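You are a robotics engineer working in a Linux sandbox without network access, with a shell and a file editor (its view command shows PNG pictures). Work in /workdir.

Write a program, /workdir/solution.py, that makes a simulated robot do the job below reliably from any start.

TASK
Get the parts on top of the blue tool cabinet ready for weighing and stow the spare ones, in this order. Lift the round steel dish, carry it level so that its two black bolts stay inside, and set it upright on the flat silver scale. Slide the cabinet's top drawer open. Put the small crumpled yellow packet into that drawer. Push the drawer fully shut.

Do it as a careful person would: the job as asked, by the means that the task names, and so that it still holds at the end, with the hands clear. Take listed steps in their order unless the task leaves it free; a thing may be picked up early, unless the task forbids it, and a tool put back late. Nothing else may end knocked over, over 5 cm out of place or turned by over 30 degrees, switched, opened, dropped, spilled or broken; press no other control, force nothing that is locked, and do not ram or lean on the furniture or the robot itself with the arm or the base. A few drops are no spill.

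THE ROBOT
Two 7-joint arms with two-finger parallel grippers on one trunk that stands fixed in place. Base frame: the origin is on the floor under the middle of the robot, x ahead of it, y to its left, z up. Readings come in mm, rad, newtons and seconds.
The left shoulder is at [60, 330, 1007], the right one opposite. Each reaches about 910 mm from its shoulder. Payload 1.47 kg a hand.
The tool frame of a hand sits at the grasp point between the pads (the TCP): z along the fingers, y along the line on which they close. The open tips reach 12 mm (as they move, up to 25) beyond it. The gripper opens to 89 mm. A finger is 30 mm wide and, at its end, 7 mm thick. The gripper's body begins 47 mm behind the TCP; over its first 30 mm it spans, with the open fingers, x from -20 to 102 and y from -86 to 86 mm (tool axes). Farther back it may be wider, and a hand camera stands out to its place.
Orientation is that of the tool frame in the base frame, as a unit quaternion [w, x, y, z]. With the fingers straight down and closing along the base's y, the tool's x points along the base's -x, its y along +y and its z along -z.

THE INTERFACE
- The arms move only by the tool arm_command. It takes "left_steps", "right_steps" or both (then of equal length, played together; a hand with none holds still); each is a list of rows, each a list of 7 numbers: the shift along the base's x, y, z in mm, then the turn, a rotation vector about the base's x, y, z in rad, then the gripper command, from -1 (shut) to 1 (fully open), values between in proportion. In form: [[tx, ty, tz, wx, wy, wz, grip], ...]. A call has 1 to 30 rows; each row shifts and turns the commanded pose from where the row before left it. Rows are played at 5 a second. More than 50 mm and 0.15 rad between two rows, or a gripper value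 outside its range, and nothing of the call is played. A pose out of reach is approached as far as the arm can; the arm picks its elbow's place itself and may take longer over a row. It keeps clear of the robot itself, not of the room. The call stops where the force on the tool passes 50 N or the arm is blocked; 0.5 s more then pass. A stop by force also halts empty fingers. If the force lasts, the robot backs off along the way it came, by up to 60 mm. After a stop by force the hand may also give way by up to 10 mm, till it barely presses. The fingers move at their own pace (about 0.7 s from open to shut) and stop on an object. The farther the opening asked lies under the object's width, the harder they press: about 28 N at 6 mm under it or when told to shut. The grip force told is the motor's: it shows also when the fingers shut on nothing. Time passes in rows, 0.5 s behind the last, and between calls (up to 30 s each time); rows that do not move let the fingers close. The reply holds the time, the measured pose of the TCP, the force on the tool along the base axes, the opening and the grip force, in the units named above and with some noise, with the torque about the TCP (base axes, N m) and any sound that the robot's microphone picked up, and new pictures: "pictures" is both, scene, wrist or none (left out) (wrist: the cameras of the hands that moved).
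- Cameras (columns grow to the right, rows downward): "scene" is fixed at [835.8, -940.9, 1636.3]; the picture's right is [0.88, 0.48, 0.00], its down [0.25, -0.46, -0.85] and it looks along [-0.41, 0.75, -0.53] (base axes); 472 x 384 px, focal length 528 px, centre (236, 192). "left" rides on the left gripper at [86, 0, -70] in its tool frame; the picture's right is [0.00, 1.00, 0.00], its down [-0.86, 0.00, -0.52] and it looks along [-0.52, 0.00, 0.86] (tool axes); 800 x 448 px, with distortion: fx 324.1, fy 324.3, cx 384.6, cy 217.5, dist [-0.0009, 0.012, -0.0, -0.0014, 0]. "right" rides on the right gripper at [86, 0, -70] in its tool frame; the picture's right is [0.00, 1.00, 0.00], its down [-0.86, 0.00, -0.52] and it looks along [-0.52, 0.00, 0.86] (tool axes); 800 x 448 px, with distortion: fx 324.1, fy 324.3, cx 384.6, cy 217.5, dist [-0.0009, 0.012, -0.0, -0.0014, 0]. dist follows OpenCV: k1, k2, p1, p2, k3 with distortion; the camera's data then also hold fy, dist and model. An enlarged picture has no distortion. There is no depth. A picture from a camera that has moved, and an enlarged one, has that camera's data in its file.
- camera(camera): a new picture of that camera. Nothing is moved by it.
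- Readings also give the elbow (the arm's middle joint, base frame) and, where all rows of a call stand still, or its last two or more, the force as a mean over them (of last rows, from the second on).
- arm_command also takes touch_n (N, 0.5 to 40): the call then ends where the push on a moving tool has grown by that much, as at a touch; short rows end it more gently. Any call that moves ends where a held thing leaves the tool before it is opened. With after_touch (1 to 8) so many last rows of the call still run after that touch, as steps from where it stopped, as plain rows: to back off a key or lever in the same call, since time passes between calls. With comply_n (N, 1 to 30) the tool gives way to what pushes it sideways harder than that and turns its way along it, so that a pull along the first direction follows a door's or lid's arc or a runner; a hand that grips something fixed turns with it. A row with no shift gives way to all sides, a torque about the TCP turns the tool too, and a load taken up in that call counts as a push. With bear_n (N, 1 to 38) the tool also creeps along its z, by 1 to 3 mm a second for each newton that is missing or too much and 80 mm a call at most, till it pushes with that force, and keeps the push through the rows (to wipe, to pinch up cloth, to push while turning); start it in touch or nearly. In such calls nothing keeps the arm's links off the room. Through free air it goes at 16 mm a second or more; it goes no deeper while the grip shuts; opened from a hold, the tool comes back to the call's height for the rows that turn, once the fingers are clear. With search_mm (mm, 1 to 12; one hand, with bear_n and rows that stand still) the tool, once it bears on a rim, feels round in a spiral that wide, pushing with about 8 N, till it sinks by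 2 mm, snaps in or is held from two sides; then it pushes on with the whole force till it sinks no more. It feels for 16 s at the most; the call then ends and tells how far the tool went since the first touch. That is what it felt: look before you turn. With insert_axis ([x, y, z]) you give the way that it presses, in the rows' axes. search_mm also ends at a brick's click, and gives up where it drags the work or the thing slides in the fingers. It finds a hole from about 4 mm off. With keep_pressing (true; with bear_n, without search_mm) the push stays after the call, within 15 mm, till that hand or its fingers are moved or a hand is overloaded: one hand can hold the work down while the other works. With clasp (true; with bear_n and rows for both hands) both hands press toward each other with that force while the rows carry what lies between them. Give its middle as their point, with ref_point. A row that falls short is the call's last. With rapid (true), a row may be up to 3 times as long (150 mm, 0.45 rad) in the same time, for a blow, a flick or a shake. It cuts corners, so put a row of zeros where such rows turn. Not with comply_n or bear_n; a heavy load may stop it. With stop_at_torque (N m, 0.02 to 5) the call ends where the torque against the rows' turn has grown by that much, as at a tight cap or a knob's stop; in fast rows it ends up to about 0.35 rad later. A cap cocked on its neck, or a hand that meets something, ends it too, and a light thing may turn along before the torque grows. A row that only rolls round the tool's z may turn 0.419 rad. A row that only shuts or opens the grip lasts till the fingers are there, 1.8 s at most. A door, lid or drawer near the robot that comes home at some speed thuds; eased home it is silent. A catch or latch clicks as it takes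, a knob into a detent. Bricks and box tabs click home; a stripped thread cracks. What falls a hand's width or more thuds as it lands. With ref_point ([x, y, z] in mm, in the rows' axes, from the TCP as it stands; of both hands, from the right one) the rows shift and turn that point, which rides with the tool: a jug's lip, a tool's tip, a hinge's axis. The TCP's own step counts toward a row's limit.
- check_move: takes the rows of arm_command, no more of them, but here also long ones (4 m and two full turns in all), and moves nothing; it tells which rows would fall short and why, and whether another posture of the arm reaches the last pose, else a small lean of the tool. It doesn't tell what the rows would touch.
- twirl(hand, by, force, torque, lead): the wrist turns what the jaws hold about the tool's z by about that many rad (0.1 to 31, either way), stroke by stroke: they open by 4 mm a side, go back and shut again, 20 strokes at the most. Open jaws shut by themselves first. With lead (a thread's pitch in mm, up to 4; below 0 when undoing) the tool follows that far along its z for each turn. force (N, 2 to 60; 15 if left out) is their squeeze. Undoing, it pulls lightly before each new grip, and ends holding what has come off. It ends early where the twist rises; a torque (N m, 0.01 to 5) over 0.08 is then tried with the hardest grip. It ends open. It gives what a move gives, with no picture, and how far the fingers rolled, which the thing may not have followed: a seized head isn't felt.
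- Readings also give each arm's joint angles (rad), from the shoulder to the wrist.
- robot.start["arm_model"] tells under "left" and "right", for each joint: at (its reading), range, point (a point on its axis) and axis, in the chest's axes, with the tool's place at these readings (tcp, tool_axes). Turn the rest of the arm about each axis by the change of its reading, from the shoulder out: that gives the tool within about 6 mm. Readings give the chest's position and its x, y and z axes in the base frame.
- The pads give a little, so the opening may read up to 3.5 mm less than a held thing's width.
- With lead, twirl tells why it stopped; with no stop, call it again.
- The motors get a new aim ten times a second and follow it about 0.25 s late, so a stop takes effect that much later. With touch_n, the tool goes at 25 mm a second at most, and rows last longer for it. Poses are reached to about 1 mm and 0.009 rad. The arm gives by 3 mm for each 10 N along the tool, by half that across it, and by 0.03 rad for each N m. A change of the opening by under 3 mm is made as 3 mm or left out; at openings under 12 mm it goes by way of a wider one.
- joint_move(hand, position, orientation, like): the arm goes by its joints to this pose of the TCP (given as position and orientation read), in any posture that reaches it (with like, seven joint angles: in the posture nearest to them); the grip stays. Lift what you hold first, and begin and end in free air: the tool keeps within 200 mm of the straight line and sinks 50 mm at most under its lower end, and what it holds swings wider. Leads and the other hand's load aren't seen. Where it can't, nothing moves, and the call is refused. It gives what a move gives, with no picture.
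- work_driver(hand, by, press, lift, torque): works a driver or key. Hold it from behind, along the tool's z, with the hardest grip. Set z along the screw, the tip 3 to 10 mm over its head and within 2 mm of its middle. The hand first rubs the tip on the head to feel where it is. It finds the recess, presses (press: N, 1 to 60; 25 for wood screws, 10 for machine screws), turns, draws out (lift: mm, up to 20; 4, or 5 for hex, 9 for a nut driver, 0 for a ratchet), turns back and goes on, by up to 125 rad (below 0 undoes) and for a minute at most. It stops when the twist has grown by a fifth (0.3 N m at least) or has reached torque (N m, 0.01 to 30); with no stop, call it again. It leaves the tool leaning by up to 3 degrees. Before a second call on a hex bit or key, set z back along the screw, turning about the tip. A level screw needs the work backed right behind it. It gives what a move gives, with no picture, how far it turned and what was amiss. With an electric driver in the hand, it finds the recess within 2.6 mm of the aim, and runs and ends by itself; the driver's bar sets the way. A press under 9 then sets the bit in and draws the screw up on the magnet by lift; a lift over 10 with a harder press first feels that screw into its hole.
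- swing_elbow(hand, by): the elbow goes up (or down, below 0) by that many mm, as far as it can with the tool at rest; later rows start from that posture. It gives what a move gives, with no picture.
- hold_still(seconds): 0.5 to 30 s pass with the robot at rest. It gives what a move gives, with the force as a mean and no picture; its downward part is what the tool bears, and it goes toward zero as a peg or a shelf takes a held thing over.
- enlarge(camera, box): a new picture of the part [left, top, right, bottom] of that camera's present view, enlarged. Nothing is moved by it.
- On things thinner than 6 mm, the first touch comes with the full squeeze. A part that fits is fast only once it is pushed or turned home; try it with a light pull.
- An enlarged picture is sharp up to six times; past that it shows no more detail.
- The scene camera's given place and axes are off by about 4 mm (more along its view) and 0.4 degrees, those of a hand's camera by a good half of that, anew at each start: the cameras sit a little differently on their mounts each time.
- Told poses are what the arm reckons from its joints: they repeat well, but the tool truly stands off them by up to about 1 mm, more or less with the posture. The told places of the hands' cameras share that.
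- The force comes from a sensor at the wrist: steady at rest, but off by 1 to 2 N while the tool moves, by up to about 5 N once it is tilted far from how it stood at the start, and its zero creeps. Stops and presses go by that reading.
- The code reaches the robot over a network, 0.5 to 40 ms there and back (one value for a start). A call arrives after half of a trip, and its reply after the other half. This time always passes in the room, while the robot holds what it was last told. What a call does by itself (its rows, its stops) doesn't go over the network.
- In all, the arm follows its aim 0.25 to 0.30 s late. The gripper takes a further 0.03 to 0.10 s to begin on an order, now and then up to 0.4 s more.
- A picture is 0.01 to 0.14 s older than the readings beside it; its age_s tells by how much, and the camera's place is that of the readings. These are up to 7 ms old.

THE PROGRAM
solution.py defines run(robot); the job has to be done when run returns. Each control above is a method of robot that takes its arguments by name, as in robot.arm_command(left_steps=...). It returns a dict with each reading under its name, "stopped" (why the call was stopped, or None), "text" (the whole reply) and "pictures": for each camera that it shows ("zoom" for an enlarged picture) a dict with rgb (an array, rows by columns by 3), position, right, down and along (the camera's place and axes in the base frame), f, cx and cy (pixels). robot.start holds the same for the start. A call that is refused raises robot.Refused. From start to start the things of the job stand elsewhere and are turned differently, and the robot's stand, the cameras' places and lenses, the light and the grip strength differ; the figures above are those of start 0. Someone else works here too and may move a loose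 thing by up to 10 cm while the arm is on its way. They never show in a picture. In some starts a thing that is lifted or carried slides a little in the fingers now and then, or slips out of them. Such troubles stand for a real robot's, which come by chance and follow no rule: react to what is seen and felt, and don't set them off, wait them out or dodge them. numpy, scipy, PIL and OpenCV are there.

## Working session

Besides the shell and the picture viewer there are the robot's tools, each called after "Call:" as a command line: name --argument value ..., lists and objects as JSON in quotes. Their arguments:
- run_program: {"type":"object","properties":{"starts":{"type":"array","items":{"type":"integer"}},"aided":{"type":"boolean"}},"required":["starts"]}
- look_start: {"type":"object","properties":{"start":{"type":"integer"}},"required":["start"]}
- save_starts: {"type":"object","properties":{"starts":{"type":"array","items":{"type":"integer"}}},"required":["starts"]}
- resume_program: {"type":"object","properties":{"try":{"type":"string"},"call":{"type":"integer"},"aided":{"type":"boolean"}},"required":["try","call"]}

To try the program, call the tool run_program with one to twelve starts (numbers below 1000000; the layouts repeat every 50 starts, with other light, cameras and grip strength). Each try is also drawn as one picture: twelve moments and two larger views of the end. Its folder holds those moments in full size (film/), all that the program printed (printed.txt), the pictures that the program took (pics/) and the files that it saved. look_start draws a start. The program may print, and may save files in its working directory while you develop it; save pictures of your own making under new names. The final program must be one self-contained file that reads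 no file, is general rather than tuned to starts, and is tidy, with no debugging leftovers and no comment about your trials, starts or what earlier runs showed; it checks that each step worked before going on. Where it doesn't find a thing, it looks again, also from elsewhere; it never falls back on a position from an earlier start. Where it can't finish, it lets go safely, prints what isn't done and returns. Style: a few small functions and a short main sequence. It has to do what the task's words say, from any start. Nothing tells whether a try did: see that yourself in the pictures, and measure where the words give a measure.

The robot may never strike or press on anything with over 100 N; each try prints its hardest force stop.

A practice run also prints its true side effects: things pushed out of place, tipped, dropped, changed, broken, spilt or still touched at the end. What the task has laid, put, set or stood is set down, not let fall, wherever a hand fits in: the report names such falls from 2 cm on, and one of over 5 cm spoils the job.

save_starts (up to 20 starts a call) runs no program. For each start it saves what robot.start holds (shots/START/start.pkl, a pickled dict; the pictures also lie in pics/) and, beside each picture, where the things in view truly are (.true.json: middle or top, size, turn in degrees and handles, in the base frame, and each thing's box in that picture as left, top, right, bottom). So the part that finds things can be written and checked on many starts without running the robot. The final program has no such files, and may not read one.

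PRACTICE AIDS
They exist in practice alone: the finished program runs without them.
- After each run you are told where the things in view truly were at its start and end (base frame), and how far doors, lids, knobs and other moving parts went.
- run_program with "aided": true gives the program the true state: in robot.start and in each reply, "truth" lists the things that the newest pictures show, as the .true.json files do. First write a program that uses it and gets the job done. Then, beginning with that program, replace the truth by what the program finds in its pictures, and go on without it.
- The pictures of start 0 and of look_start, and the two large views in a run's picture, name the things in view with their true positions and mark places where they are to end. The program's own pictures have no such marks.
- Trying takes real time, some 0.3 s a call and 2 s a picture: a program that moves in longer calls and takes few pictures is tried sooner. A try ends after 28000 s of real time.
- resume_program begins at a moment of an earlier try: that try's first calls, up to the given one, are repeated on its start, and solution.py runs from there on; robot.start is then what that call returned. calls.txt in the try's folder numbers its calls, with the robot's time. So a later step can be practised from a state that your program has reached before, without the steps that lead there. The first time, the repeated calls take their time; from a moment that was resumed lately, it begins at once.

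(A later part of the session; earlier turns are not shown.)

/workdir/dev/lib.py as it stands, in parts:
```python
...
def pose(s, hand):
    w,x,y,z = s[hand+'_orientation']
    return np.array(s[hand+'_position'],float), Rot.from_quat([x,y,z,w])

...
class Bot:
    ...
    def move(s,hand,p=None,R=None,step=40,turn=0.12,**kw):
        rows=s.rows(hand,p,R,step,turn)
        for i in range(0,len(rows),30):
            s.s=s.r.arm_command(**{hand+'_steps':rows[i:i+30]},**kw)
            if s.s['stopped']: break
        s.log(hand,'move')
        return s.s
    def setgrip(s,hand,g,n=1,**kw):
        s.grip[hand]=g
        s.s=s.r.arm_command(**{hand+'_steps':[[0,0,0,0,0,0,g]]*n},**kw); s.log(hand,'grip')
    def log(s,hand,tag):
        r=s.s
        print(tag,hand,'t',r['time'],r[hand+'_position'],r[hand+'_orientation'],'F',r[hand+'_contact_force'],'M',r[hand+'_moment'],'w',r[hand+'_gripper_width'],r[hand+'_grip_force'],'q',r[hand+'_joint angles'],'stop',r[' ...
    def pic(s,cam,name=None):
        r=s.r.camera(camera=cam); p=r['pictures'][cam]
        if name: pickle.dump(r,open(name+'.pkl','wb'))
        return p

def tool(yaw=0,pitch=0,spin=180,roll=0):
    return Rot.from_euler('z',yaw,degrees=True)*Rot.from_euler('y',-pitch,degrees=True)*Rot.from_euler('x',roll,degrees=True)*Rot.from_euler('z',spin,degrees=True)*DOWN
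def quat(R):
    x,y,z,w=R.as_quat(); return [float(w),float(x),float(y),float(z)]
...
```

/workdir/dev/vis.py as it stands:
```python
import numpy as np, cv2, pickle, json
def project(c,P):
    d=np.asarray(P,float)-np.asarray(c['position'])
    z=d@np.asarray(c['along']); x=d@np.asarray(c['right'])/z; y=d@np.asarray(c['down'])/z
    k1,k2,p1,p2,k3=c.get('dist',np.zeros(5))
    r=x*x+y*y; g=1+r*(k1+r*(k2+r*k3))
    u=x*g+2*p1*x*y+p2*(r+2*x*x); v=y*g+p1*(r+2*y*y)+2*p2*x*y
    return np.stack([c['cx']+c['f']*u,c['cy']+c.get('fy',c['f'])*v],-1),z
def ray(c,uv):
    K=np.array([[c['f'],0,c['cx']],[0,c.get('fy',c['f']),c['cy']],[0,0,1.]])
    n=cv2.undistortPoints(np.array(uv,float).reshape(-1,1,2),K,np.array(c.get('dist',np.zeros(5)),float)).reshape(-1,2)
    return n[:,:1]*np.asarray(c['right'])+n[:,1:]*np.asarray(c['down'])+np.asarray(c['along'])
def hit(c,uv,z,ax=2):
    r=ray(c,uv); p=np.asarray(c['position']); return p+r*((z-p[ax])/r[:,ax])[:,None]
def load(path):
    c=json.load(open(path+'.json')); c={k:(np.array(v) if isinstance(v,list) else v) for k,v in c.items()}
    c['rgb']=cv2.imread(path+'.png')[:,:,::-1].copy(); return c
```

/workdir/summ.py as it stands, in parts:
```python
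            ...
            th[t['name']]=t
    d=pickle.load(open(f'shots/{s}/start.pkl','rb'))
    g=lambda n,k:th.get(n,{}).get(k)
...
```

Call:
run_program --starts '[0]' --aided true

```text
start 0: the program ran to its end; ended at 41 s after 34 calls; force stops 0; side effects: none; picture: runs/005_start0/film.png
truly, at the start (base frame, mm): steel parts dish middle [676.0, -180.0, 977.0], turned 90.0 degrees; bench scale pan top [638.0, 30.0, 978.0], turned 90.0 degrees; top tool cabinet drawer middle [669.0, -100.0, 872.0], slid to 0.0 (shut 0.0, open 375.0); parts packet middle [585.0, 159.0, 979.0], turned 92.0 degrees; bench scale middle [656.0, 30.0, 969.0], turned 90.0 degrees; black bolt middle [665.0, -192.0, 978.0], turned 92.0 degrees; black bolt middle [676.0, -167.0, 978.0], turned 92.0 degrees
truly, at the end (base frame, mm): steel parts dish middle [634.0, 29.0, 995.0], turned 91.0 degrees; bench scale pan top [638.0, 30.0, 978.0], turned 90.0 degrees; top tool cabinet drawer middle [669.0, -100.0, 872.0], slid to 0.0 (shut 0.0, open 375.0); parts packet middle [585.0, 159.0, 979.0], turned 92.0 degrees; black bolt middle [624.0, 17.0, 996.0], turned 93.0 degrees; black bolt middle [635.0, 42.0, 996.0], turned 92.0 degrees; bench scale middle [656.0, 30.0, 969.0], turned 90.0 degrees; bench scale tare button middle [742.0, 85.0, 979.0], slid to -0.0 (shut 0.0, open 2.0); second tool cabinet drawer middle [669.0, -100.0, 779.0], slid to 0.0 (shut 0.0, open 375.0)
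truly, parts that move: top tool cabinet drawer slides from 0 (shut) to 375 (open) mm: 0 at the start, 0 to 0 on the way, 0 at the end; bench scale tare button slides from 0 (shut) to 2 (open) mm: -0 at the start, -0 to -0 on the way, -0 at the end; second tool cabinet drawer slides from 0 (shut) to 375 (open) mm: 0 at the start, 0 to 0 on the way, 0 at the end; third tool cabinet drawer slides from 0 (shut) to 375 (open) mm: 0 at the start, 0 to 0 on the way, 0 at the end; fourth tool cabinet drawer slides from 0 (shut) to 375 (open) mm: 0 at the start, 0 to 0 on the way, 0 at the end
9] M [0.13, -0.43, 0.01] w 6.0 27.9 q [2.443, -1.571, -0.997, 1.744, -1.674, 1.951, -0.827] stop None
[('steel parts dish', [675.0, -180.0, 978.0], 2), ('black bolt', [664.0, -191.0, 979.0], 2), ('black bolt', [675.0, -167.0, 979.0], 2)]
move right t 28.7 [618.7, -194.5, 1031.1] [0.071, 0.612, 0.782, 0.092] F [0.0, 0.0, -2.1] M [-0.02, 0.1, -0.01] w 5.5 27.7 q [2.491, -1.508, -0.958, 1.642, -1.628, 2.005, -0.855] stop None
hold right t 30.2 [618.6, -194.3, 1031.4] [0.071, 0.612, 0.782, 0.092] F [0.0, -0.1, -2.2] M [-0.02, 0.08, 0.0] w 5.5 27.3 q [2.491, -1.508, -0.958, 1.642, -1.628, 2.005, -0.853] stop None
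[('steel parts dish', [673.0, -181.0, 1002.0], 7), ('black bolt', [663.0, -193.0, 1005.0], 7), ('black bolt', [673.0, -168.0, 1004.0], 7)]
move right t 33.0 [581.6, 15.2, 1035.1] [0.073, 0.614, 0.78, 0.094] F [0.3, -0.5, -1.6] M [0.02, 0.13, 0.02] w 5.5 27.8 q [2.965, -1.365, -1.091, 1.389, -1.658, 1.944, -0.604] stop None
[('steel parts dish', [637.0, 28.0, 1006.0], 6), ('black bolt', [626.0, 16.0, 1009.0], 6), ('black bolt', [637.0, 41.0, 1007.0], 6)]
move right t 34.5 [580.5, 16.1, 1025.5] [0.074, 0.614, 0.78, 0.097] F [0.4, 0.0, -1.2] M [0.0, 0.01, -0.01] w 5.5 27.0 q [2.955, -1.395, -1.087, 1.426, -1.677, 1.939, -0.592] stop stopped in row 5 (right hand): the force on the tool changed by as much as was asked; the commanded pose now lies on the row's line, as far along as the tool got
[('steel parts dish', [636.0, 29.0, 998.0], 5), ('black bolt', [625.0, 17.0, 1000.0], 5), ('black bolt', [636.0, 42.0, 999.0], 5)]
grip right t 35.9 [580.5, 16.1, 1025.7] [0.074, 0.613, 0.78, 0.097] F [-0.1, 0.2, 0.1] M [-0.02, -0.02, -0.01] w 24.0 0.0 q [2.955, -1.395, -1.087, 1.424, -1.677, 1.939, -0.592] stop None
[('steel parts dish', [634.0, 29.0, 995.0], 0), ('black bolt', [624.0, 17.0, 996.0], 0), ('black bolt', [635.0, 42.0, 996.0], 0)]
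move right t 37.5 [563.7, 12.1, 1093.7] [0.078, 0.613, 0.781, 0.096] F [0.0, -0.2, -0.1] M [0.03, -0.01, 0.0] w 24.0 0.1 q [3.009, -1.265, -1.031, 1.306, -1.621, 2.028, -0.614] stop None
[('steel parts dish', [634.0, 29.0, 995.0], 0), ('black bolt', [624.0, 17.0, 996.0], 0), ('black bolt', [635.0, 42.0, 996.0], 0)]
move right t 41.3 [521.5, -1.4, 1130.6] [-0.001, 0.993, -0.001, 0.122] F [-0.2, -0.5, 0.0] M [0.05, -0.03, 0.02] w 24.0 0.1 q [3.009, -1.192, -0.977, 1.333, -1.56, 2.147, 1.253] stop None
[('steel parts dish', [634.0, 29.0, 995.0], 0), ('black bolt', [624.0, 17.0, 996.0], 0), ('black bolt', [635.0, 42.0, 996.0], 0)]
```

```bash
cd /workdir/runs/005_start0; ls pics | grep png; cut -c1-250 printed.txt | head -16; python3 - <<'E'
import sys; sys.path.insert(0,'/workdir/dev')
from vis import *
from lib import *
out=[]
for n in ['g_open','g_mid','g_shut','g_side']:
    r=pickle.load(open(n+'.pkl','rb')); c=r['pictures']['zoom']; p,R=pose(r,'right'); M=R.as_matrix()
    a,z=np.meshgrid(np.arange(-130,130,0.4),np.arange(-200,40,0.4))
    P=p+a[...,None]*M[:,0 if n=='g_side' else 1]+z[...,None]*M[:,2]
    uv,_=project(c,P); im=cv2.remap(c['rgb'][:,:,::-1].copy(),uv[...,0].astype('f4'),uv[...,1].astype('f4'),1)
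    im=(255*(im/255.)**0.6).astype('u1')
    for k in range(-120,130,20):
        x=int((k+130)/.4); cv2.line(im,(x,0),(x,600),(0,255,0) if k else (0,0,255),1); cv2.putText(im,str(k),(x,12),0,.4,(0,255,255))
    for k in range(-200,40,20):
        y=int((k+200)/.4); cv2.line(im,(0,y),(650,y),(0,255,0) if k else (0,0,255),1); cv2.putText(im,str(k),(0,y),0,.4,(0,255,255))
    out.append(im); print(n,r['right_gripper_width'],c['rgb'].shape)
cv2.imwrite('/tmp/a.png',np.vstack([np.hstack(out[:2]),np.hstack(out[2:])]))
E
```

```text
000_left.png
000_right.png
000_scene.png
005_zoom.png
007_zoom.png
009_zoom.png
012_zoom.png
014_right.png
018_right.png
020_right.png
021_zoom.png
023_right.png
027_right.png
028_zoom.png
030_right.png
033_right.png
035_right.png
037_right.png
040_right.png
move left t 3.4 [300.3, 501.3, 1199.5] [0.001, 0.708, -0.706, 0.003] F [0.0, 0.1, 0.1] M [0.01, -0.02, 0.01] w 88.8 0.1 q [0.511, -0.717, -0.588, 1.803, -0.396, 1.936, -1.67] stop None
move right t 6.8 [470.6, -200.4, 1150.5] [-0.002, 0.708, 0.707, -0.002] F [0.3, 0.0, -0.2] M [0.0, 0.05, 0.0] w 88.8 0.0 q [0.897, -0.14, -0.531, 1.642, -0.07, 1.625, -1.203] stop None
move right t 8.5 [469.7, -199.2, 1089.7] [0.225, 0.507, 0.821, -0.138] F [-0.1, 0.1, 0.0] M [-0.02, 0.0, 0.0] w 88.8 0.1 q [0.976, -0.18, -0.346, 1.941, -0.588, 1.491, -1.312] stop None
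grip right t 9.9 [469.7, -199.0, 1089.7] [0.224, 0.507, 0.821, -0.137] F [0.0, 0.0, -0.2] M [-0.03, 0.0, 0.0] w 50.9 0.0 q [0.976, -0.18, -0.346, 1.941, -0.586, 1.491, -1.311] stop None
grip right t 11.2 [469.7, -199.0, 1089.7] [0.224, 0.507, 0.821, -0.137] F [0.0, 0.1, 0.0] M [-0.01, 0.01, -0.01] w 0.0 22.2 q [0.976, -0.18, -0.346, 1.941, -0.586, 1.491, -1.311] stop None
move right t 14.6 [470.3, -200.9, 1089.3] [0.06, -0.22, 0.94, -0.255] F [-0.1, 0.0, -0.4] M [-0.04, -0.03, 0.0] w 0.0 22.2 q [1.112, -0.19, -0.469, 1.939, -0.607, 1.504, -2.866] stop None
move right t 16.5 [483.3, -200.3, 1098.0] [0.052, -0.519, 0.812, -0.261] F [0.0, -0.3, -0.4] M [0.01, -0.02, 0.01] w 0.0 22.5 q [2.512, -1.278, -0.86, 1.937, -1.527, 2.398, -3.058] stop None
grip right t 17.7 [482.4, -200.7, 1099.9] [0.052, -0.519, 0.812, -0.261] F [0.1, 0.0, -0.3] M [-0.01, 0.0, -0.01] w 24.0 0.1 q [2.512, -1.272, -0.859, 1.932, -1.524, 2.398, -3.06] stop None
move right t 22.7 [606.2, -196.8, 1058.0] [0.073, 0.613, 0.781, 0.093] F [-0.1, -0.2, 0.0] M [0.02, -0.01, 0.01] w 24.0 0.1 q [2.492, -1.47, -0.916, 1.632, -1.593, 2.044, -0.84] stop None
move right t 25.6 [619.0, -193.6, 999.4] [0.076, 0.612, 0.782, 0.097] F [-0.2, -0.1, -0.1] M [0.01, -0.03, 0.01] w 24.0 0.0 q [2.45, -1.571, -0.998, 1.728, -1.665, 1.96, -0.838] stop None
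grip right t 27.1 [618.9, -192.7, 1002.2] [0.083, 0.614, 0.779, 0.102] F [1.9, 0.3, 2.9] M [0.13, -0.43, 0.01] w 6.0 27.9 q [2.443, -1.571, -0.997, 1.744, -1.674, 1.951, -0.827] stop None
[('steel parts dish', [675.0, -180.0, 978.0], 2), ('black bolt', [664.0, -191.0, 979.0], 2), ('black bolt', [675.0, -167.0, 979.0], 2)]
move right t 28.7 [618.7, -194.5, 1031.1] [0.071, 0.612, 0.782, 0.092] F [0.0, 0.0, -2.1] M [-0.02, 0.1, -0.01] w 5.5 27.7 q [2.491, -1.508, -0.958, 1.642, -1.628, 2.005, -0.855] stop None
hold right t 30.2 [618.6, -194.3, 1031.4] [0.071, 0.612, 0.782, 0.092] F [0.0, -0.1, -2.2] M [-0.02, 0.08, 0.0] w 5.5 27.3 q [2.491, -1.508, -0.958, 1.642, -1.628, 2.005, -0.853] stop None
[('steel parts dish', [673.0, -181.0, 1002.0], 7), ('black bolt', [663.0, -193.0, 1005.0], 7), ('black bolt', [673.0, -168.0, 1004.0], 7)]
move right t 33.0 [581.6, 15.2, 1035.1] [0.073, 0.614, 0.78, 0.094] F [0.3, -0.5, -1.6] M [0.02, 0.13, 0.02] w 5.5 27.8 q [2.965, -1.365, -1.091, 1.389, -1.658, 1.944, -0.604] stop NoneTraceback (most recent call last):
  File "<stdin>", line 6, in <module>
  File "/workdir/dev/lib.py", line 5, in pose
    w,x,y,z = s[hand+'_orientation']
              ~^^^^^^^^^^^^^^^^^^^^^
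KeyError: 'right_orientation'
```

View /tmp/a.png

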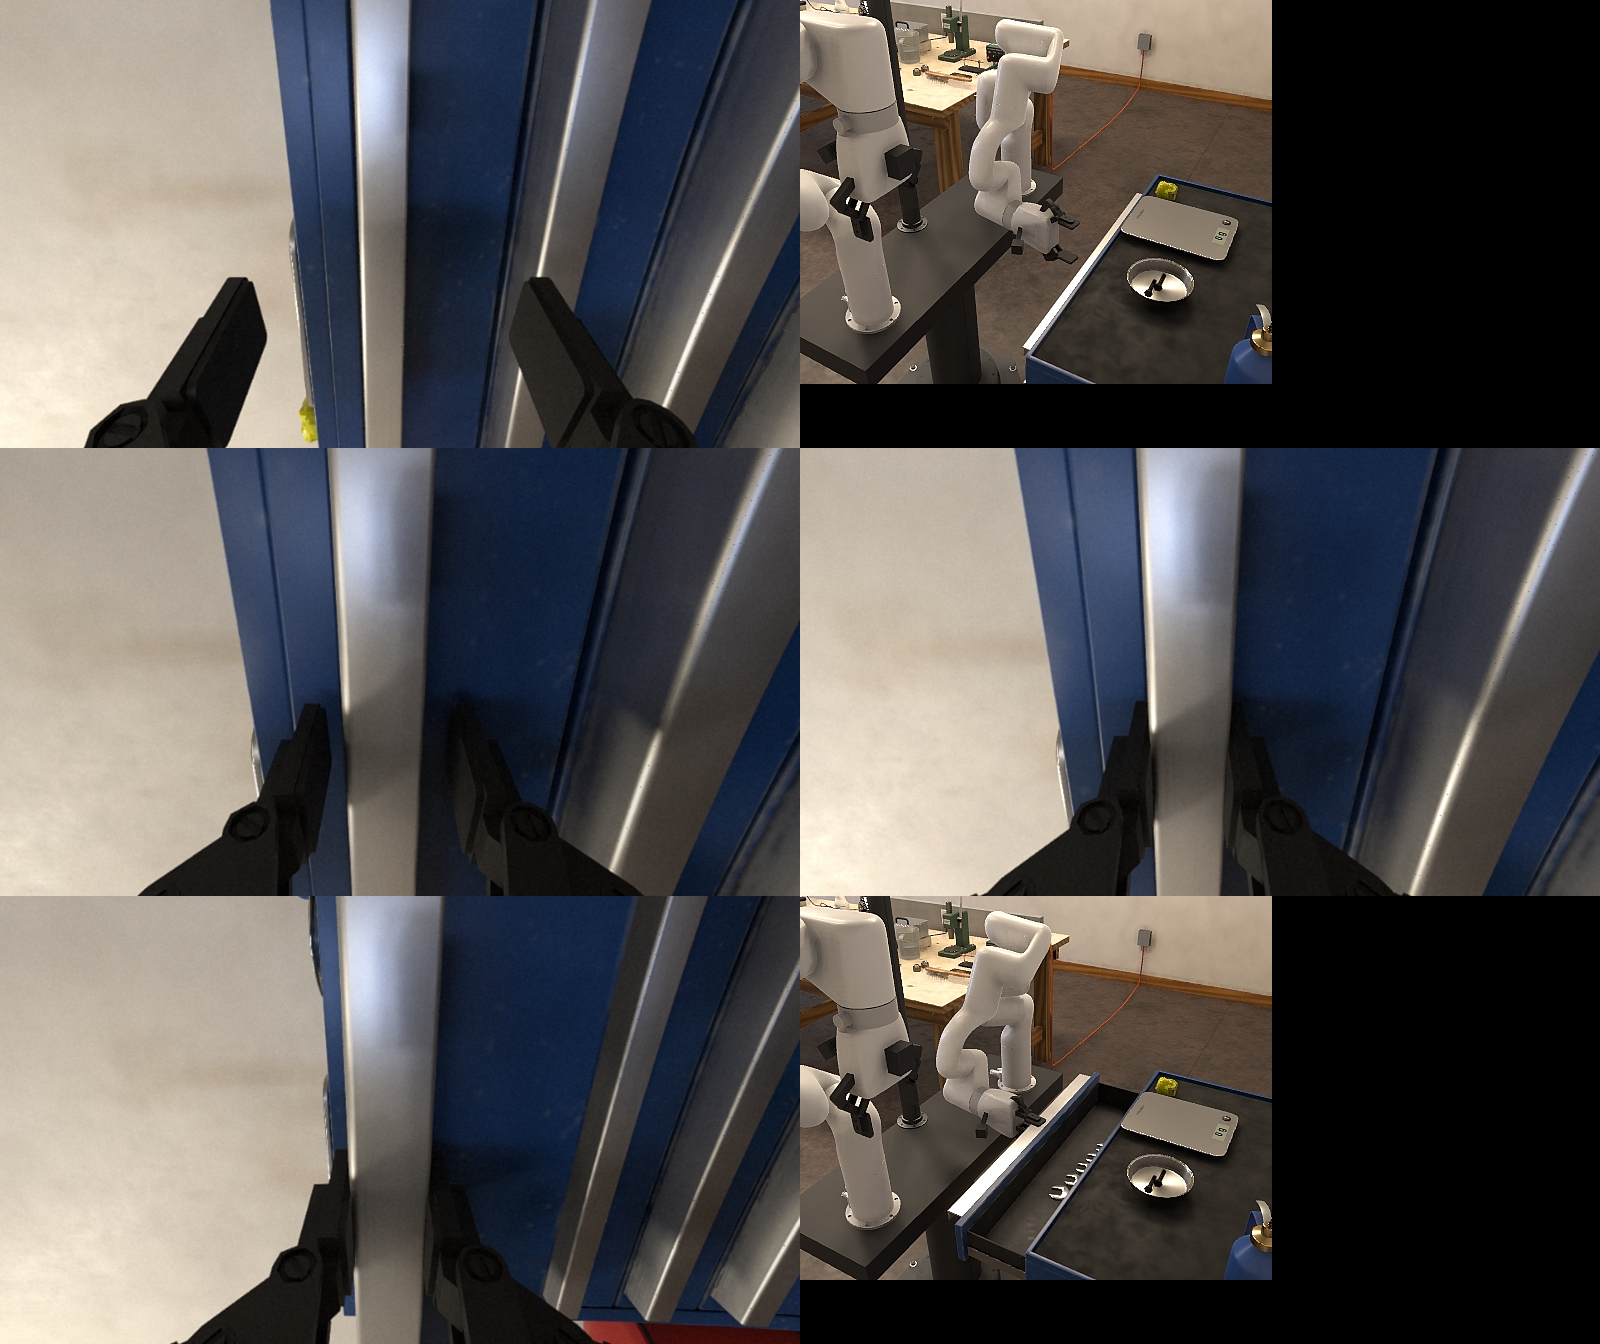

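```bash
cd /workdir/runs/005_start0; python3 - <<'E'
import sys; sys.path.insert(0,'/workdir/dev')
from vis import *
from lib import *
out=[]
for n in ['g_open','g_mid','g_shut','g_side']:
    r=pickle.load(open(n+'.pkl','rb')); c=r['pictures']['zoom']
    if n=='g_open': print(r.keys())
    st={'right_position':[470.3, -200.9, 1089.3],'right_orientation':[0.06, -0.22, 0.94, -0.255]} if n=='g_side' else {'right_position':[469.7, -199.0, 1089.7],'right_orientation':[0.224, 0.507, 0.821, -0.137]}
    p,R=pose(st,'right'); M=R.as_matrix()
    a,z=np.meshgrid(np.arange(-130,130,0.4),np.arange(-200,40,0.4))
    P=p+a[...,None]*M[:,0 if n=='g_side' else 1]+z[...,None]*M[:,2]
    uv,_=project(c,P); im=cv2.remap(c['rgb'][:,:,::-1].copy(),uv[...,0].astype('f4'),uv[...,1].astype('f4'),1)
    im=(255*(im/255.)**0.6).astype('u1')
    for k in range(-120,130,20):
        x=int((k+130)/.4); cv2.line(im,(x,0),(x,600),(0,255,0) if k else (0,0,255),1); cv2.putText(im,str(k),(x,12),0,.4,(0,255,255))
    for k in range(-200,40,20):
        y=int((k+200)/.4); cv2.line(im,(0,y),(650,y),(0,255,0) if k else (0,0,255),1); cv2.putText(im,str(k),(0,y),0,.4,(0,255,255))
    out.append(im); print(n,c['rgb'].shape)
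cv2.imwrite('/tmp/a.png',np.vstack([np.hstack(out[:2]),np.hstack(out[2:])]))
a=[cv2.imread('pics/'+f) for f in ['018_right.png','020_right.png','021_zoom.png','028_zoom.png','030_right.png','040_right.png']]
a=[cv2.resize(x,None,fx=448/x.shape[0],fy=448/x.shape[0]) for x in a]
a=[cv2.copyMakeBorder(x,0,448-x.shape[0],0,800-x.shape[1],0) for x in a]
cv2.imwrite('/tmp/b.png',np.vstack([np.hstack(a[i:i+2]) for i in range(0,6,2)]))
E
```

```text
dict_keys(['stopped', 'text', '2.26 times; it has an f, cx and cy of its own', 'truth', 'pictures'])
g_open (384, 472, 3)
g_mid (384, 472, 3)
g_shut (384, 472, 3)
g_side (384, 472, 3)
```

View /tmp/a.png

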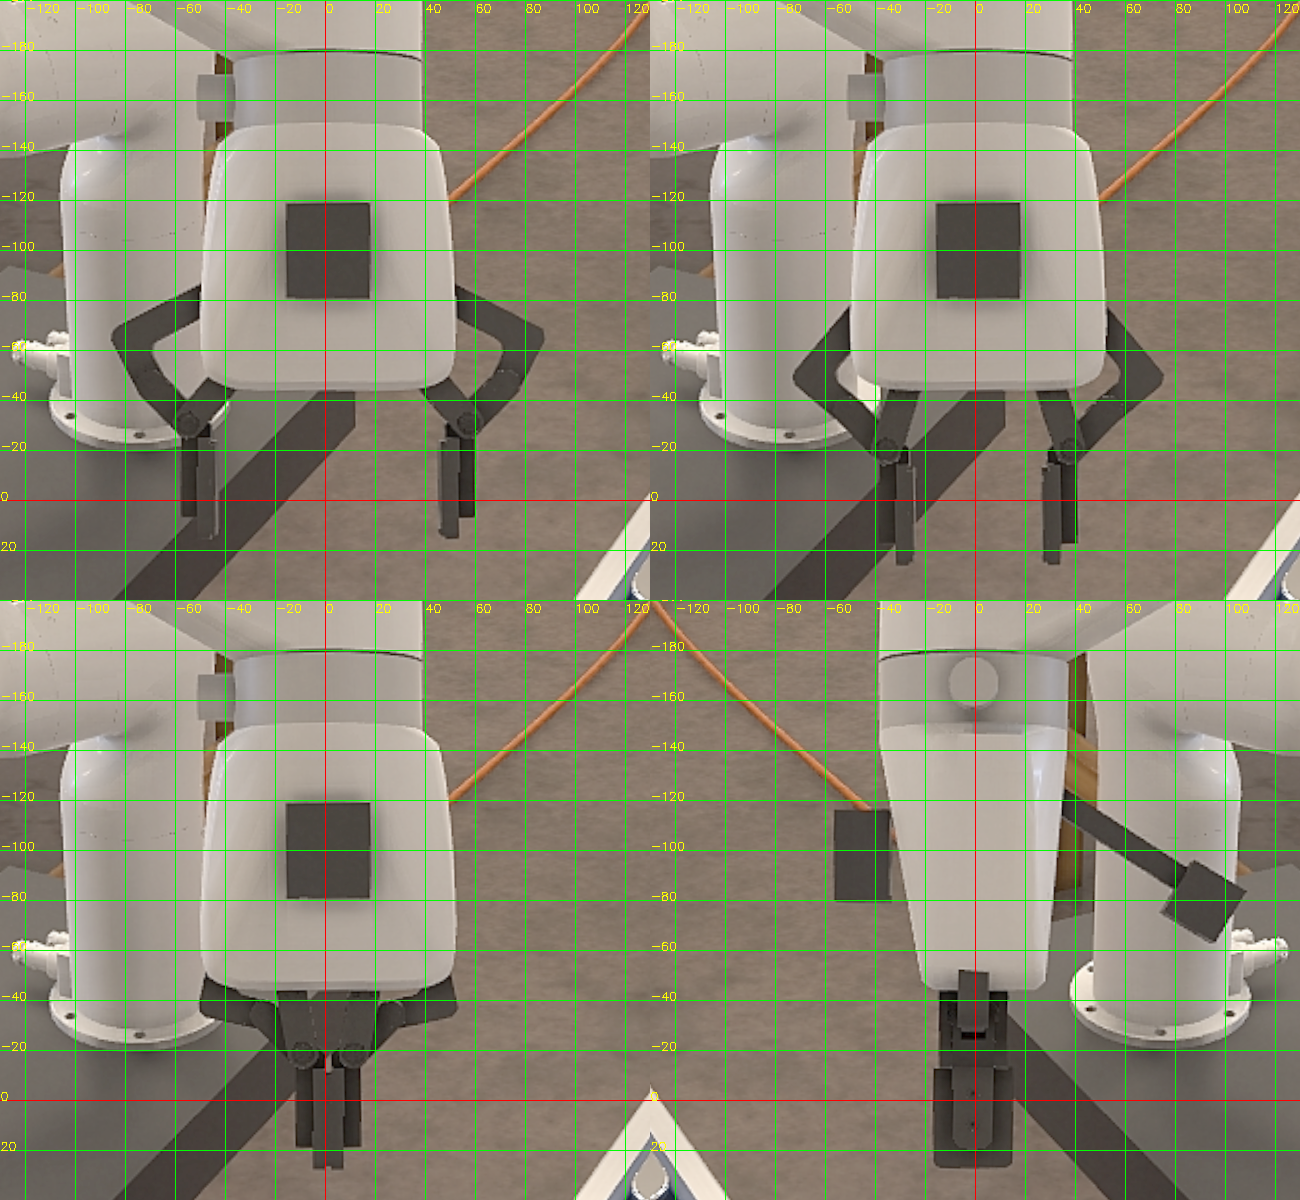

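View /tmp/b.png

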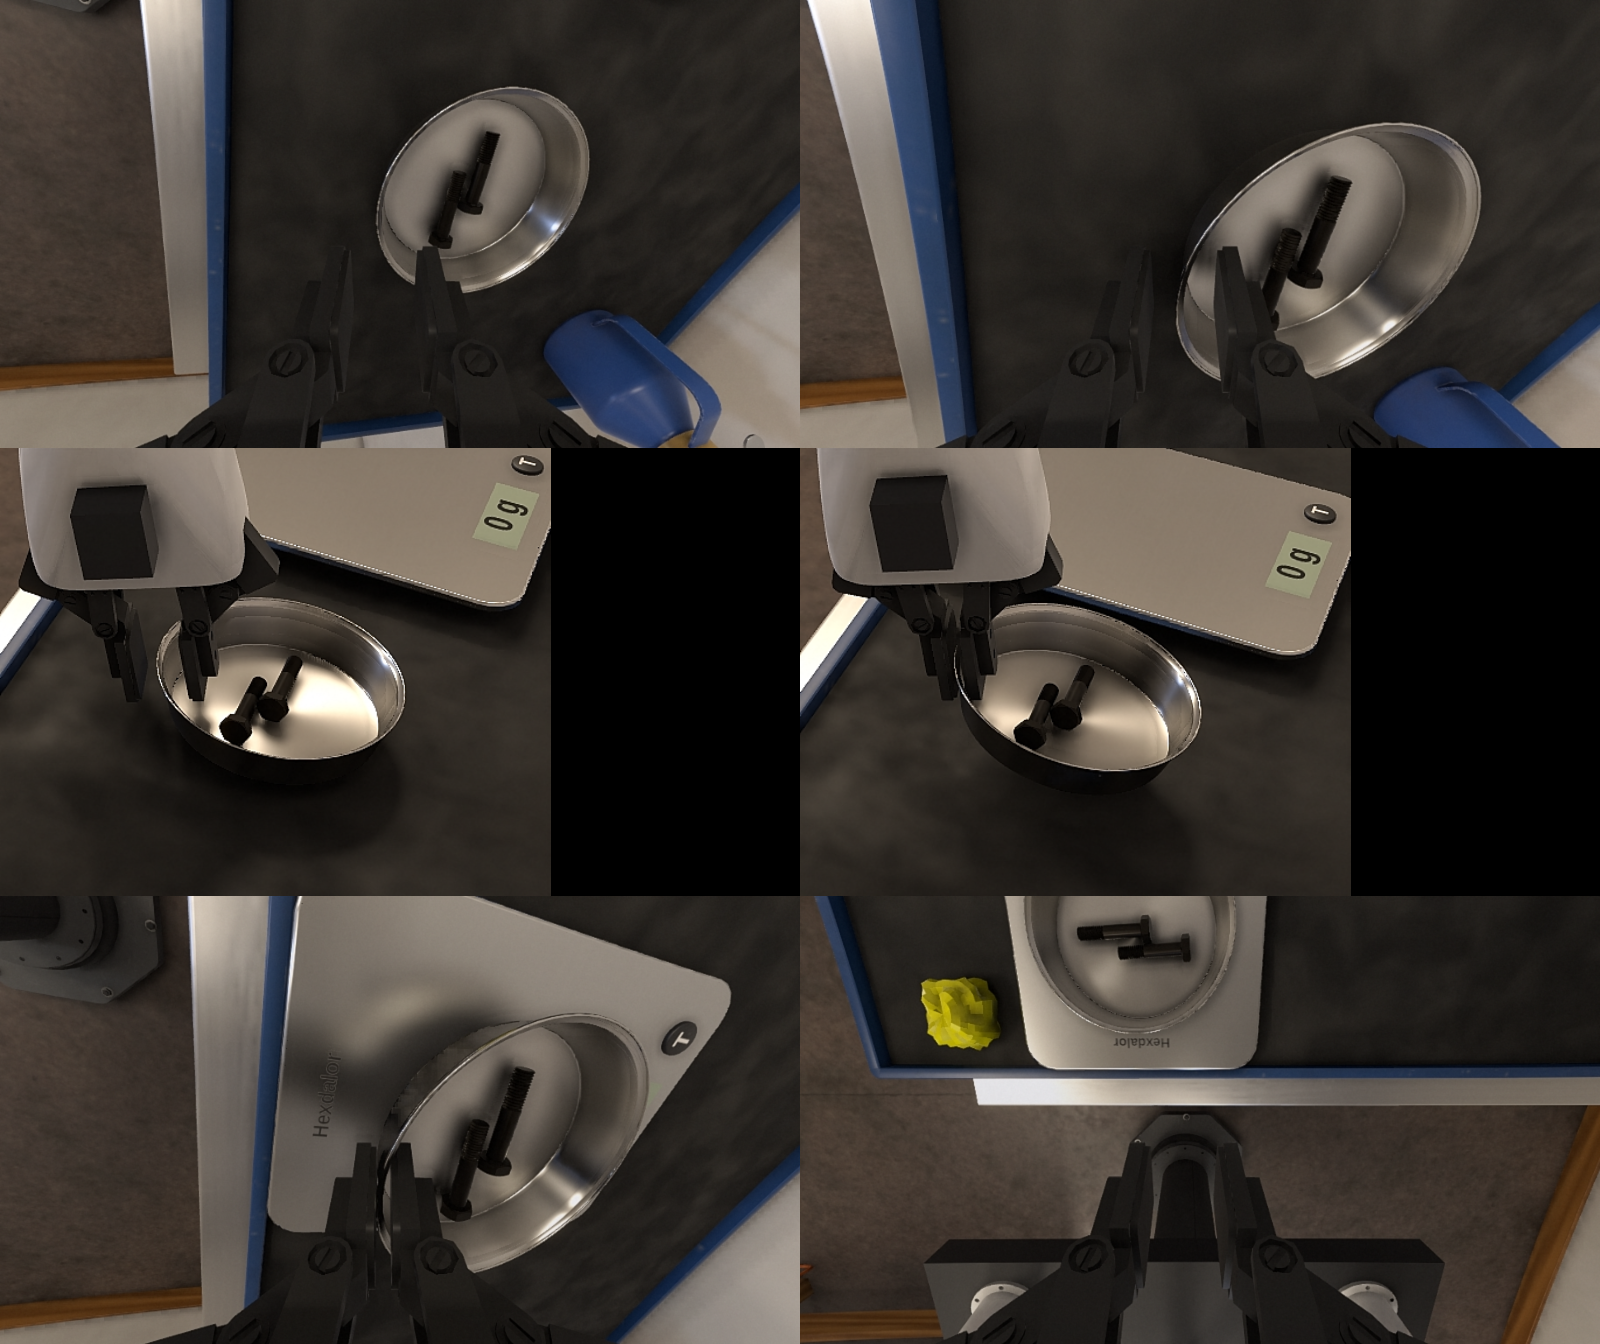

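```bash
cd /workdir; cat >> dev/vis.py <<'E'
def truth(s):
    th={}
    for c in ('scene','left','right'):
        for t in json.load(open(f'/workdir/shots/{s}/pics/000_{c}.true.json'))['things']: th[t['name']]=t
    return th
def cabframe(th):
    t=th['top tool cabinet drawer']; n=-np.array(t['axis']); n/=np.linalg.norm(n)
    h=np.array(t['handles'][0]); h[2]=0
    return h,n,np.array([-n[1],n[0],0])
def rect(c,o,n,m,z,ur,vr,res):
    u,v=np.meshgrid(np.arange(*ur,res),np.arange(*vr,res),indexing='ij')
    P=o+u[...,None]*n+v[...,None]*m; P[...,2]=z
    uv,d=project(c,P); uv[d<1]=-10
    return cv2.remap(np.ascontiguousarray(c['rgb']),uv[...,0].astype('f4'),uv[...,1].astype('f4'),1)
E
python3 - <<'E'
import sys; sys.path.insert(0,'/workdir/dev')
from vis import *
out=[]
for s,cam in [(0,'right'),(6,'scene'),(2,'scene'),(10,'scene')]:
    d=pickle.load(open(f'shots/{s}/start.pkl','rb')); o,n,m=cabframe(truth(s))
    im=rect(d['pictures'][cam],o,n,m,970,(-40,560),(-420,420),1)[:,:,::-1]
    im=(255*(im/255.)**0.6).astype('u1').copy()
    for k in range(-400,420,50):
        cv2.line(im,(k+420,0),(k+420,600),(0,160,0),1); cv2.putText(im,str(k),(k+420,12),0,.4,(0,255,255))
    for k in range(0,560,50):
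        cv2.line(im,(0,k+40),(840,k+40),(0,160,0),1); cv2.putText(im,str(k),(0,k+40),0,.4,(0,255,255))
    out.append(im)
cv2.imwrite('/tmp/a.png',np.vstack([np.hstack(out[:2]),np.hstack(out[2:])]))
c=pickle.load(open('shots/0/start.pkl','rb'))['pictures']['right']
print(hit(c,[[82,214],[400,215],[0,80]],0)-[506,-100,0])
E
```

```text
[[  543.83042646 -1531.1510372      0.        ]
 [  546.68481287   -20.98832022     0.        ]
 [  -40.9141239  -1537.55937615     0.        ]]
```

View /tmp/a.png

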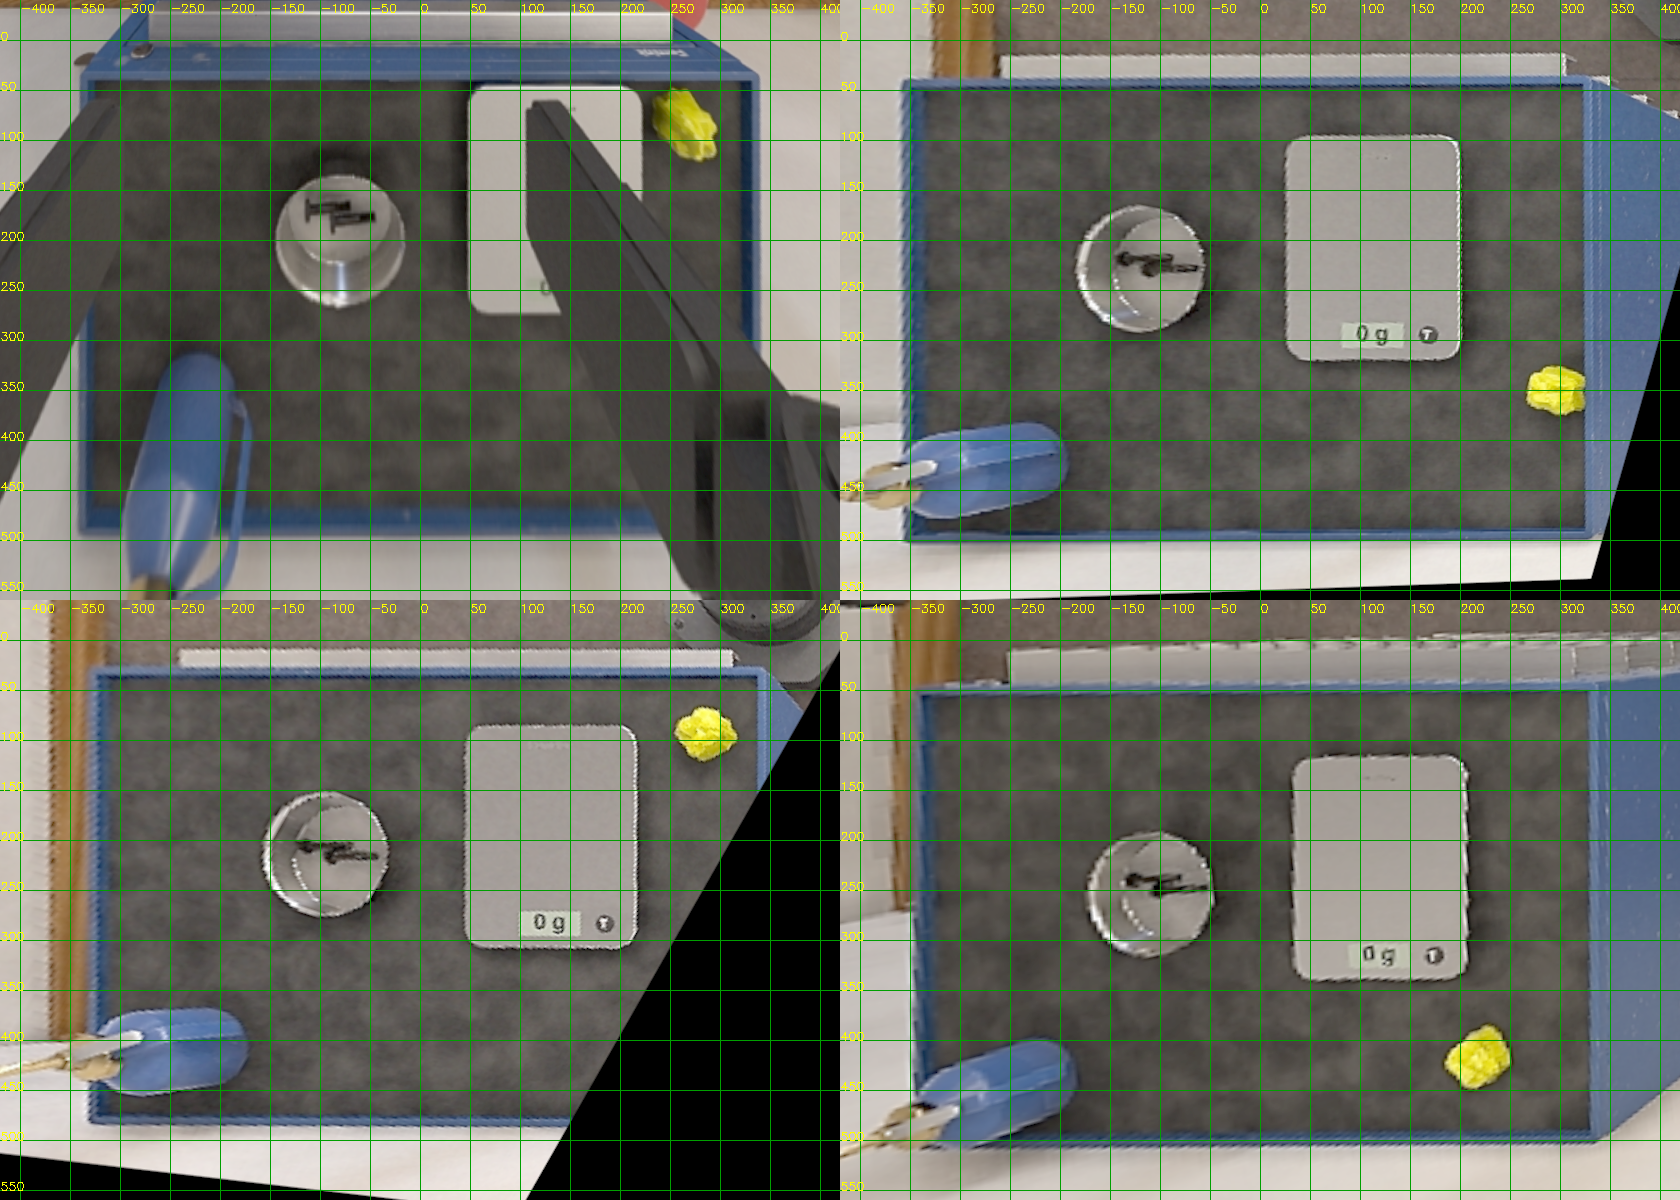

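```bash
cd /workdir; cat > dev/ex4.py <<'E'
def run(robot):
    b=Bot(robot)
    th={t['name']:t for t in robot.start['truth']}
    t=th['top tool cabinet drawer']; n=-np.array(t['axis']); n/=np.linalg.norm(n); m=np.array([-n[1],n[0],0]); o=np.array(t['handles'][0]); o[2]=0
    yaw=np.degrees(np.arctan2(n[1],n[0]))
    C=lambda u,v,z:o+u*n+v*m+[0,0,z]
    S={'left':np.array([60,330,1007.]),'right':np.array([60,-330,1007.])}
    def jm(hand,p,R):
        az=np.arctan2(*(np.array(p)-S[hand])[1::-1]); sg=-1 if hand=='left' else 1
        b.s=robot.joint_move(hand=hand,position=list(map(float,p)),orientation=quat(R),like=[sg*az,-0.3,0,1.5,0,1.5,0]); b.log(hand,'jm')
    def park(hand):
        sg=1 if hand=='left' else -1
        jm(hand,[225,sg*616,1220],tool(60*sg,0,180))
    park('left'); park('right')
    near=min(S,key=lambda h:np.linalg.norm(S[h]-o)); far=max(S,key=lambda h:np.linalg.norm(S[h]-o))
    jm(near,C(0,0,1250),tool(yaw,50,180)); b.pic(near,'survey')
    c=np.array(th['steel parts dish']['centre']); c[2]=0
    az=np.degrees(np.arctan2(*(c-S[near])[1::-1]))
    show=lambda: print([ (t['name'],t['centre'],t['tilt']) for t in robot.camera(camera=near)['truth'] if t['name'] in('steel parts dish',)])
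    for al in (19,23):
        R=tool(az,al,270); zt=R.apply([0,0,1]); e=np.array([np.cos(np.radians(az)),np.sin(np.radians(az)),0])
        tcp=c-e*50+[0,0,975]-25*zt
        b.setgrip(near,-0.45)
        b.move(near,tcp-60*zt,R)
        b.move(near,tcp,R,step=8,touch_n=3)
        b.setgrip(near,-1,2); show()
        b.move(near,tcp+[0,0,35],None,step=8); show()
        b.move(near,tcp,None,step=4,touch_n=3)
        b.setgrip(near,-0.45,2); 
        b.move(near,tcp-60*zt,R)
    b.setgrip(near,1)
    b.move(near,C(0,0,1250),tool(yaw,31,180))
    park(near)
    sg=1 if far=='left' else -1
    jm(far,C(-130,0,1130),tool(yaw-sg*15,20,180-90*sg))
    R=tool(yaw-sg*15,90,180-90*sg)
    b.setgrip(far,0.0)
    b.move(far,C(-70,0,916),R)
    for d in (160,200,240,280):
        print(d,robot.check_move(**{far+'_steps':[[*map(float,-n*(d-70)),0,0,0,0]]})['text'])
    b.move(far,C(-4,0,916),R,step=8,touch_n=5)
    b.setgrip(far,-1,2)
    b.s=robot.arm_command(**{far+'_steps':[[*map(float,-n*5),0,0,0,-1]]*30}); b.log(far,'pull')
    b.setgrip(far,0.0,2)
    b.move(far,C(-195,0,916),R)
    b.move(far,C(-130,0,1130),tool(yaw-sg*15,20,180-90*sg))
    park(far)
    jm(near,C(0,0,1250),tool(yaw,31,180)); b.pic(near,'open'); print(robot.camera(camera=near)['truth'])
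    v=float((S[near]-o)@m); v=v-np.sign(v)*350
    b.move(near,C(-60,v,1050),tool(yaw,18,180)); b.pic(near,'open2'); b.pic('scene','sc')
    pickle.dump(b.s,open('last.pkl','wb'))
    print(b.s['text'])
    b.setgrip(far,1)
    # look at the near arm's base with the far hand
    sg=1 if far=='left' else -1
    jm(far,[230,sg*130,1000],tool(-sg*100,100,180)); b.pic(far,'base')
E
cat dev/lib.py dev/ex4.py > solution.py
```

```text
(no output)
```

Call:
run_program --starts '[8]' --aided true

```text
start 8: the program ran to its end; ended at 68 s after 50 calls; force stops 0; side effects: none; picture: runs/006_start8/film.png
truly, at the start (base frame, mm): steel parts dish middle [526.0, 413.0, 977.0], turned 135.0 degrees; bench scale pan top [351.0, 535.0, 978.0], turned 135.0 degrees; top tool cabinet drawer middle [473.0, 473.0, 872.0], slid to 0.0 (shut 0.0, open 375.0); parts packet middle [337.0, 742.0, 979.0], turned 64.0 degrees; bench scale middle [363.0, 547.0, 969.0], turned 135.0 degrees; black bolt middle [517.0, 422.0, 978.0], turned 137.0 degrees; black bolt middle [527.0, 397.0, 978.0], turned 137.0 degrees; bench scale tare button middle [385.0, 647.0, 979.0], slid to -0.0 (shut 0.0, open 2.0)
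truly, at the end (base frame, mm): steel parts dish middle [527.0, 413.0, 977.0], turned 136.0 degrees; bench scale pan top [351.0, 535.0, 978.0], turned 135.0 degrees; top tool cabinet drawer middle [473.0, 473.0, 872.0], slid to 0.0 (shut 0.0, open 375.0); parts packet middle [337.0, 742.0, 979.0], turned 64.0 degrees; black bolt middle [528.0, 397.0, 978.0], turned 138.0 degrees; black bolt middle [518.0, 422.0, 978.0], turned 138.0 degrees; bench scale middle [363.0, 547.0, 969.0], turned 135.0 degrees; second tool cabinet drawer middle [473.0, 473.0, 779.0], slid to 0.0 (shut 0.0, open 375.0); oil can middle [788.0, 434.0, 1053.0], turned 155.0 degrees
truly, parts that move: top tool cabinet drawer slides from 0 (shut) to 375 (open) mm: 0 at the start, 0 to 0 on the way, 0 at the end; bench scale tare button slides from 0 (shut) to 2 (open) mm: -0 at the start, -0 to -0 on the way, -0 at the end; second tool cabinet drawer slides from 0 (shut) to 375 (open) mm: 0 at the start, 0 to 0 on the way, 0 at the end; third tool cabinet drawer slides from 0 (shut) to 375 (open) mm: 0 at the start, 0 to 0 on the way, 0 at the end; fourth tool cabinet drawer slides from 0 (shut) to 375 (open) mm: 0 at the start, 0 to 0 on the way, 0 at the end
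27.0, 413.0, 977.0], 'size': [120.0, 117.0, 34.0], 'yaw': 136.0, 'tilt': 0, 'foot_top_z': [960.0, 994.0]}, {'name': 'bench scale pan', 'top': [351.0, 535.0, 978.0], 'size': [146.0, 140.0], 'yaw': 135.0}, {'name': 'top tool cabinet drawer', 'centre': [473.0, 473.0, 872.0], 'handles': [[358.0, 358.0, 912.0]], 'moves': 'slides', 'axis': [-0.71, -0.71, 0.0], 'now': 0.0, 'shut_open': [0.0, 375.0]}, {'name': 'parts packet', 'centre': [337.0, 742.0, 979.0], 'size': [44.0, 52.0, 38.0], 'yaw': 64.0, 'tilt': 0, 'foot_top_z': [960.0, 998.0]}, {'name': 'black bolt', 'centre': [518.0, 422.0, 978.0], 'size': [46.0, 16.0, 14.0], 'yaw': 138.0, 'tilt': 0, 'foot_top_z': [971.0, 985.0]}, {'name': 'black bolt', 'centre': [528.0, 397.0, 978.0], 'size': [46.0, 16.0, 14.0], 'yaw': 138.0, 'tilt': 0, 'foot_top_z': [971.0, 985.0]}, {'name': 'bench scale', 'centre': [363.0, 547.0, 969.0], 'size': [170.0, 220.0, 18.0], 'yaw': 135.0, 'tilt': 0, 'foot_top_z': [960.0, 978.0]}, {'name': 'bench scale tare button', 'centre': [385.0, 647.0, 979.0], 'handles': [[385.0, 647.0, 981.0]], 'moves': 'slides', 'axis': [0.0, 0.0, -1.0], 'now': -0.0, 'shut_open': [0.0, 2.0]}]
move left t 62.5 [428.0, 203.0, 1049.9] [-0.06, 0.912, 0.379, 0.144] F [0.0, -0.6, 0.3] M [0.08, 0.0, 0.02] w 88.5 0.0 q [-0.548, -0.642, 0.819, 2.243, 0.208, 1.196, 0.927] stop None
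time: 62.5
left_position: [428.0, 203.0, 1049.9]
left_orientation: [-0.06, 0.912, 0.379, 0.144]
left_contact_force: [0.0, -0.6, 0.3]
left_moment: [0.08, 0.0, 0.02]
left_gripper_width: 88.5
left_grip_force: 0.0
left_joint angles: [-0.548, -0.642, 0.819, 2.243, 0.208, 1.196, 0.927]
left_elbow: [-45.0, 221.2, 1263.1]
right_position: [225.7, -615.8, 1220.0]
right_orientation: [0.002, 0.866, -0.5, -0.002]
right_contact_force: [0.2, 0.3, -0.1]
right_moment: [-0.04, 0.04, 0.0]
right_gripper_width: 44.5
right_grip_force: 0.0
right_joint angles: [-1.068, -0.361, 0.017, 1.658, 0.002, 1.845, -0.003]
right_elbow: [35.1, -282.1, 1300.1]
left joints allow a turn about the tool's z of: [4.363, -2.967]
chest position: [-0.2, 0.2, 1007.1]
chest axes: [[1.0, 0.0, 0.0], [0.0, 1.0, 0.0], [0.0, 0.0, 1.0]]
grip right t 64.5 [225.5, -615.9, 1220.1] [-0.002, 0.866, -0.5, 0.0] F [0.3, 0.1, 0.1] M [-0.01, 0.04, 0.0] w 88.9 0.0 q [-1.068, -0.361, 0.012, 1.658, 0.009, 1.845, -0.007] stop None
jm right t 67.9 [229.7, -129.6, 1000.2] [0.588, -0.413, -0.493, -0.491] F [0.0, 1.1, -0.5] M [0.11, 0.02, 0.03] w 88.9 0.0 q [0.927, -0.935, -1.379, 3.035, 0.799, 1.192, -2.34] stop None
```

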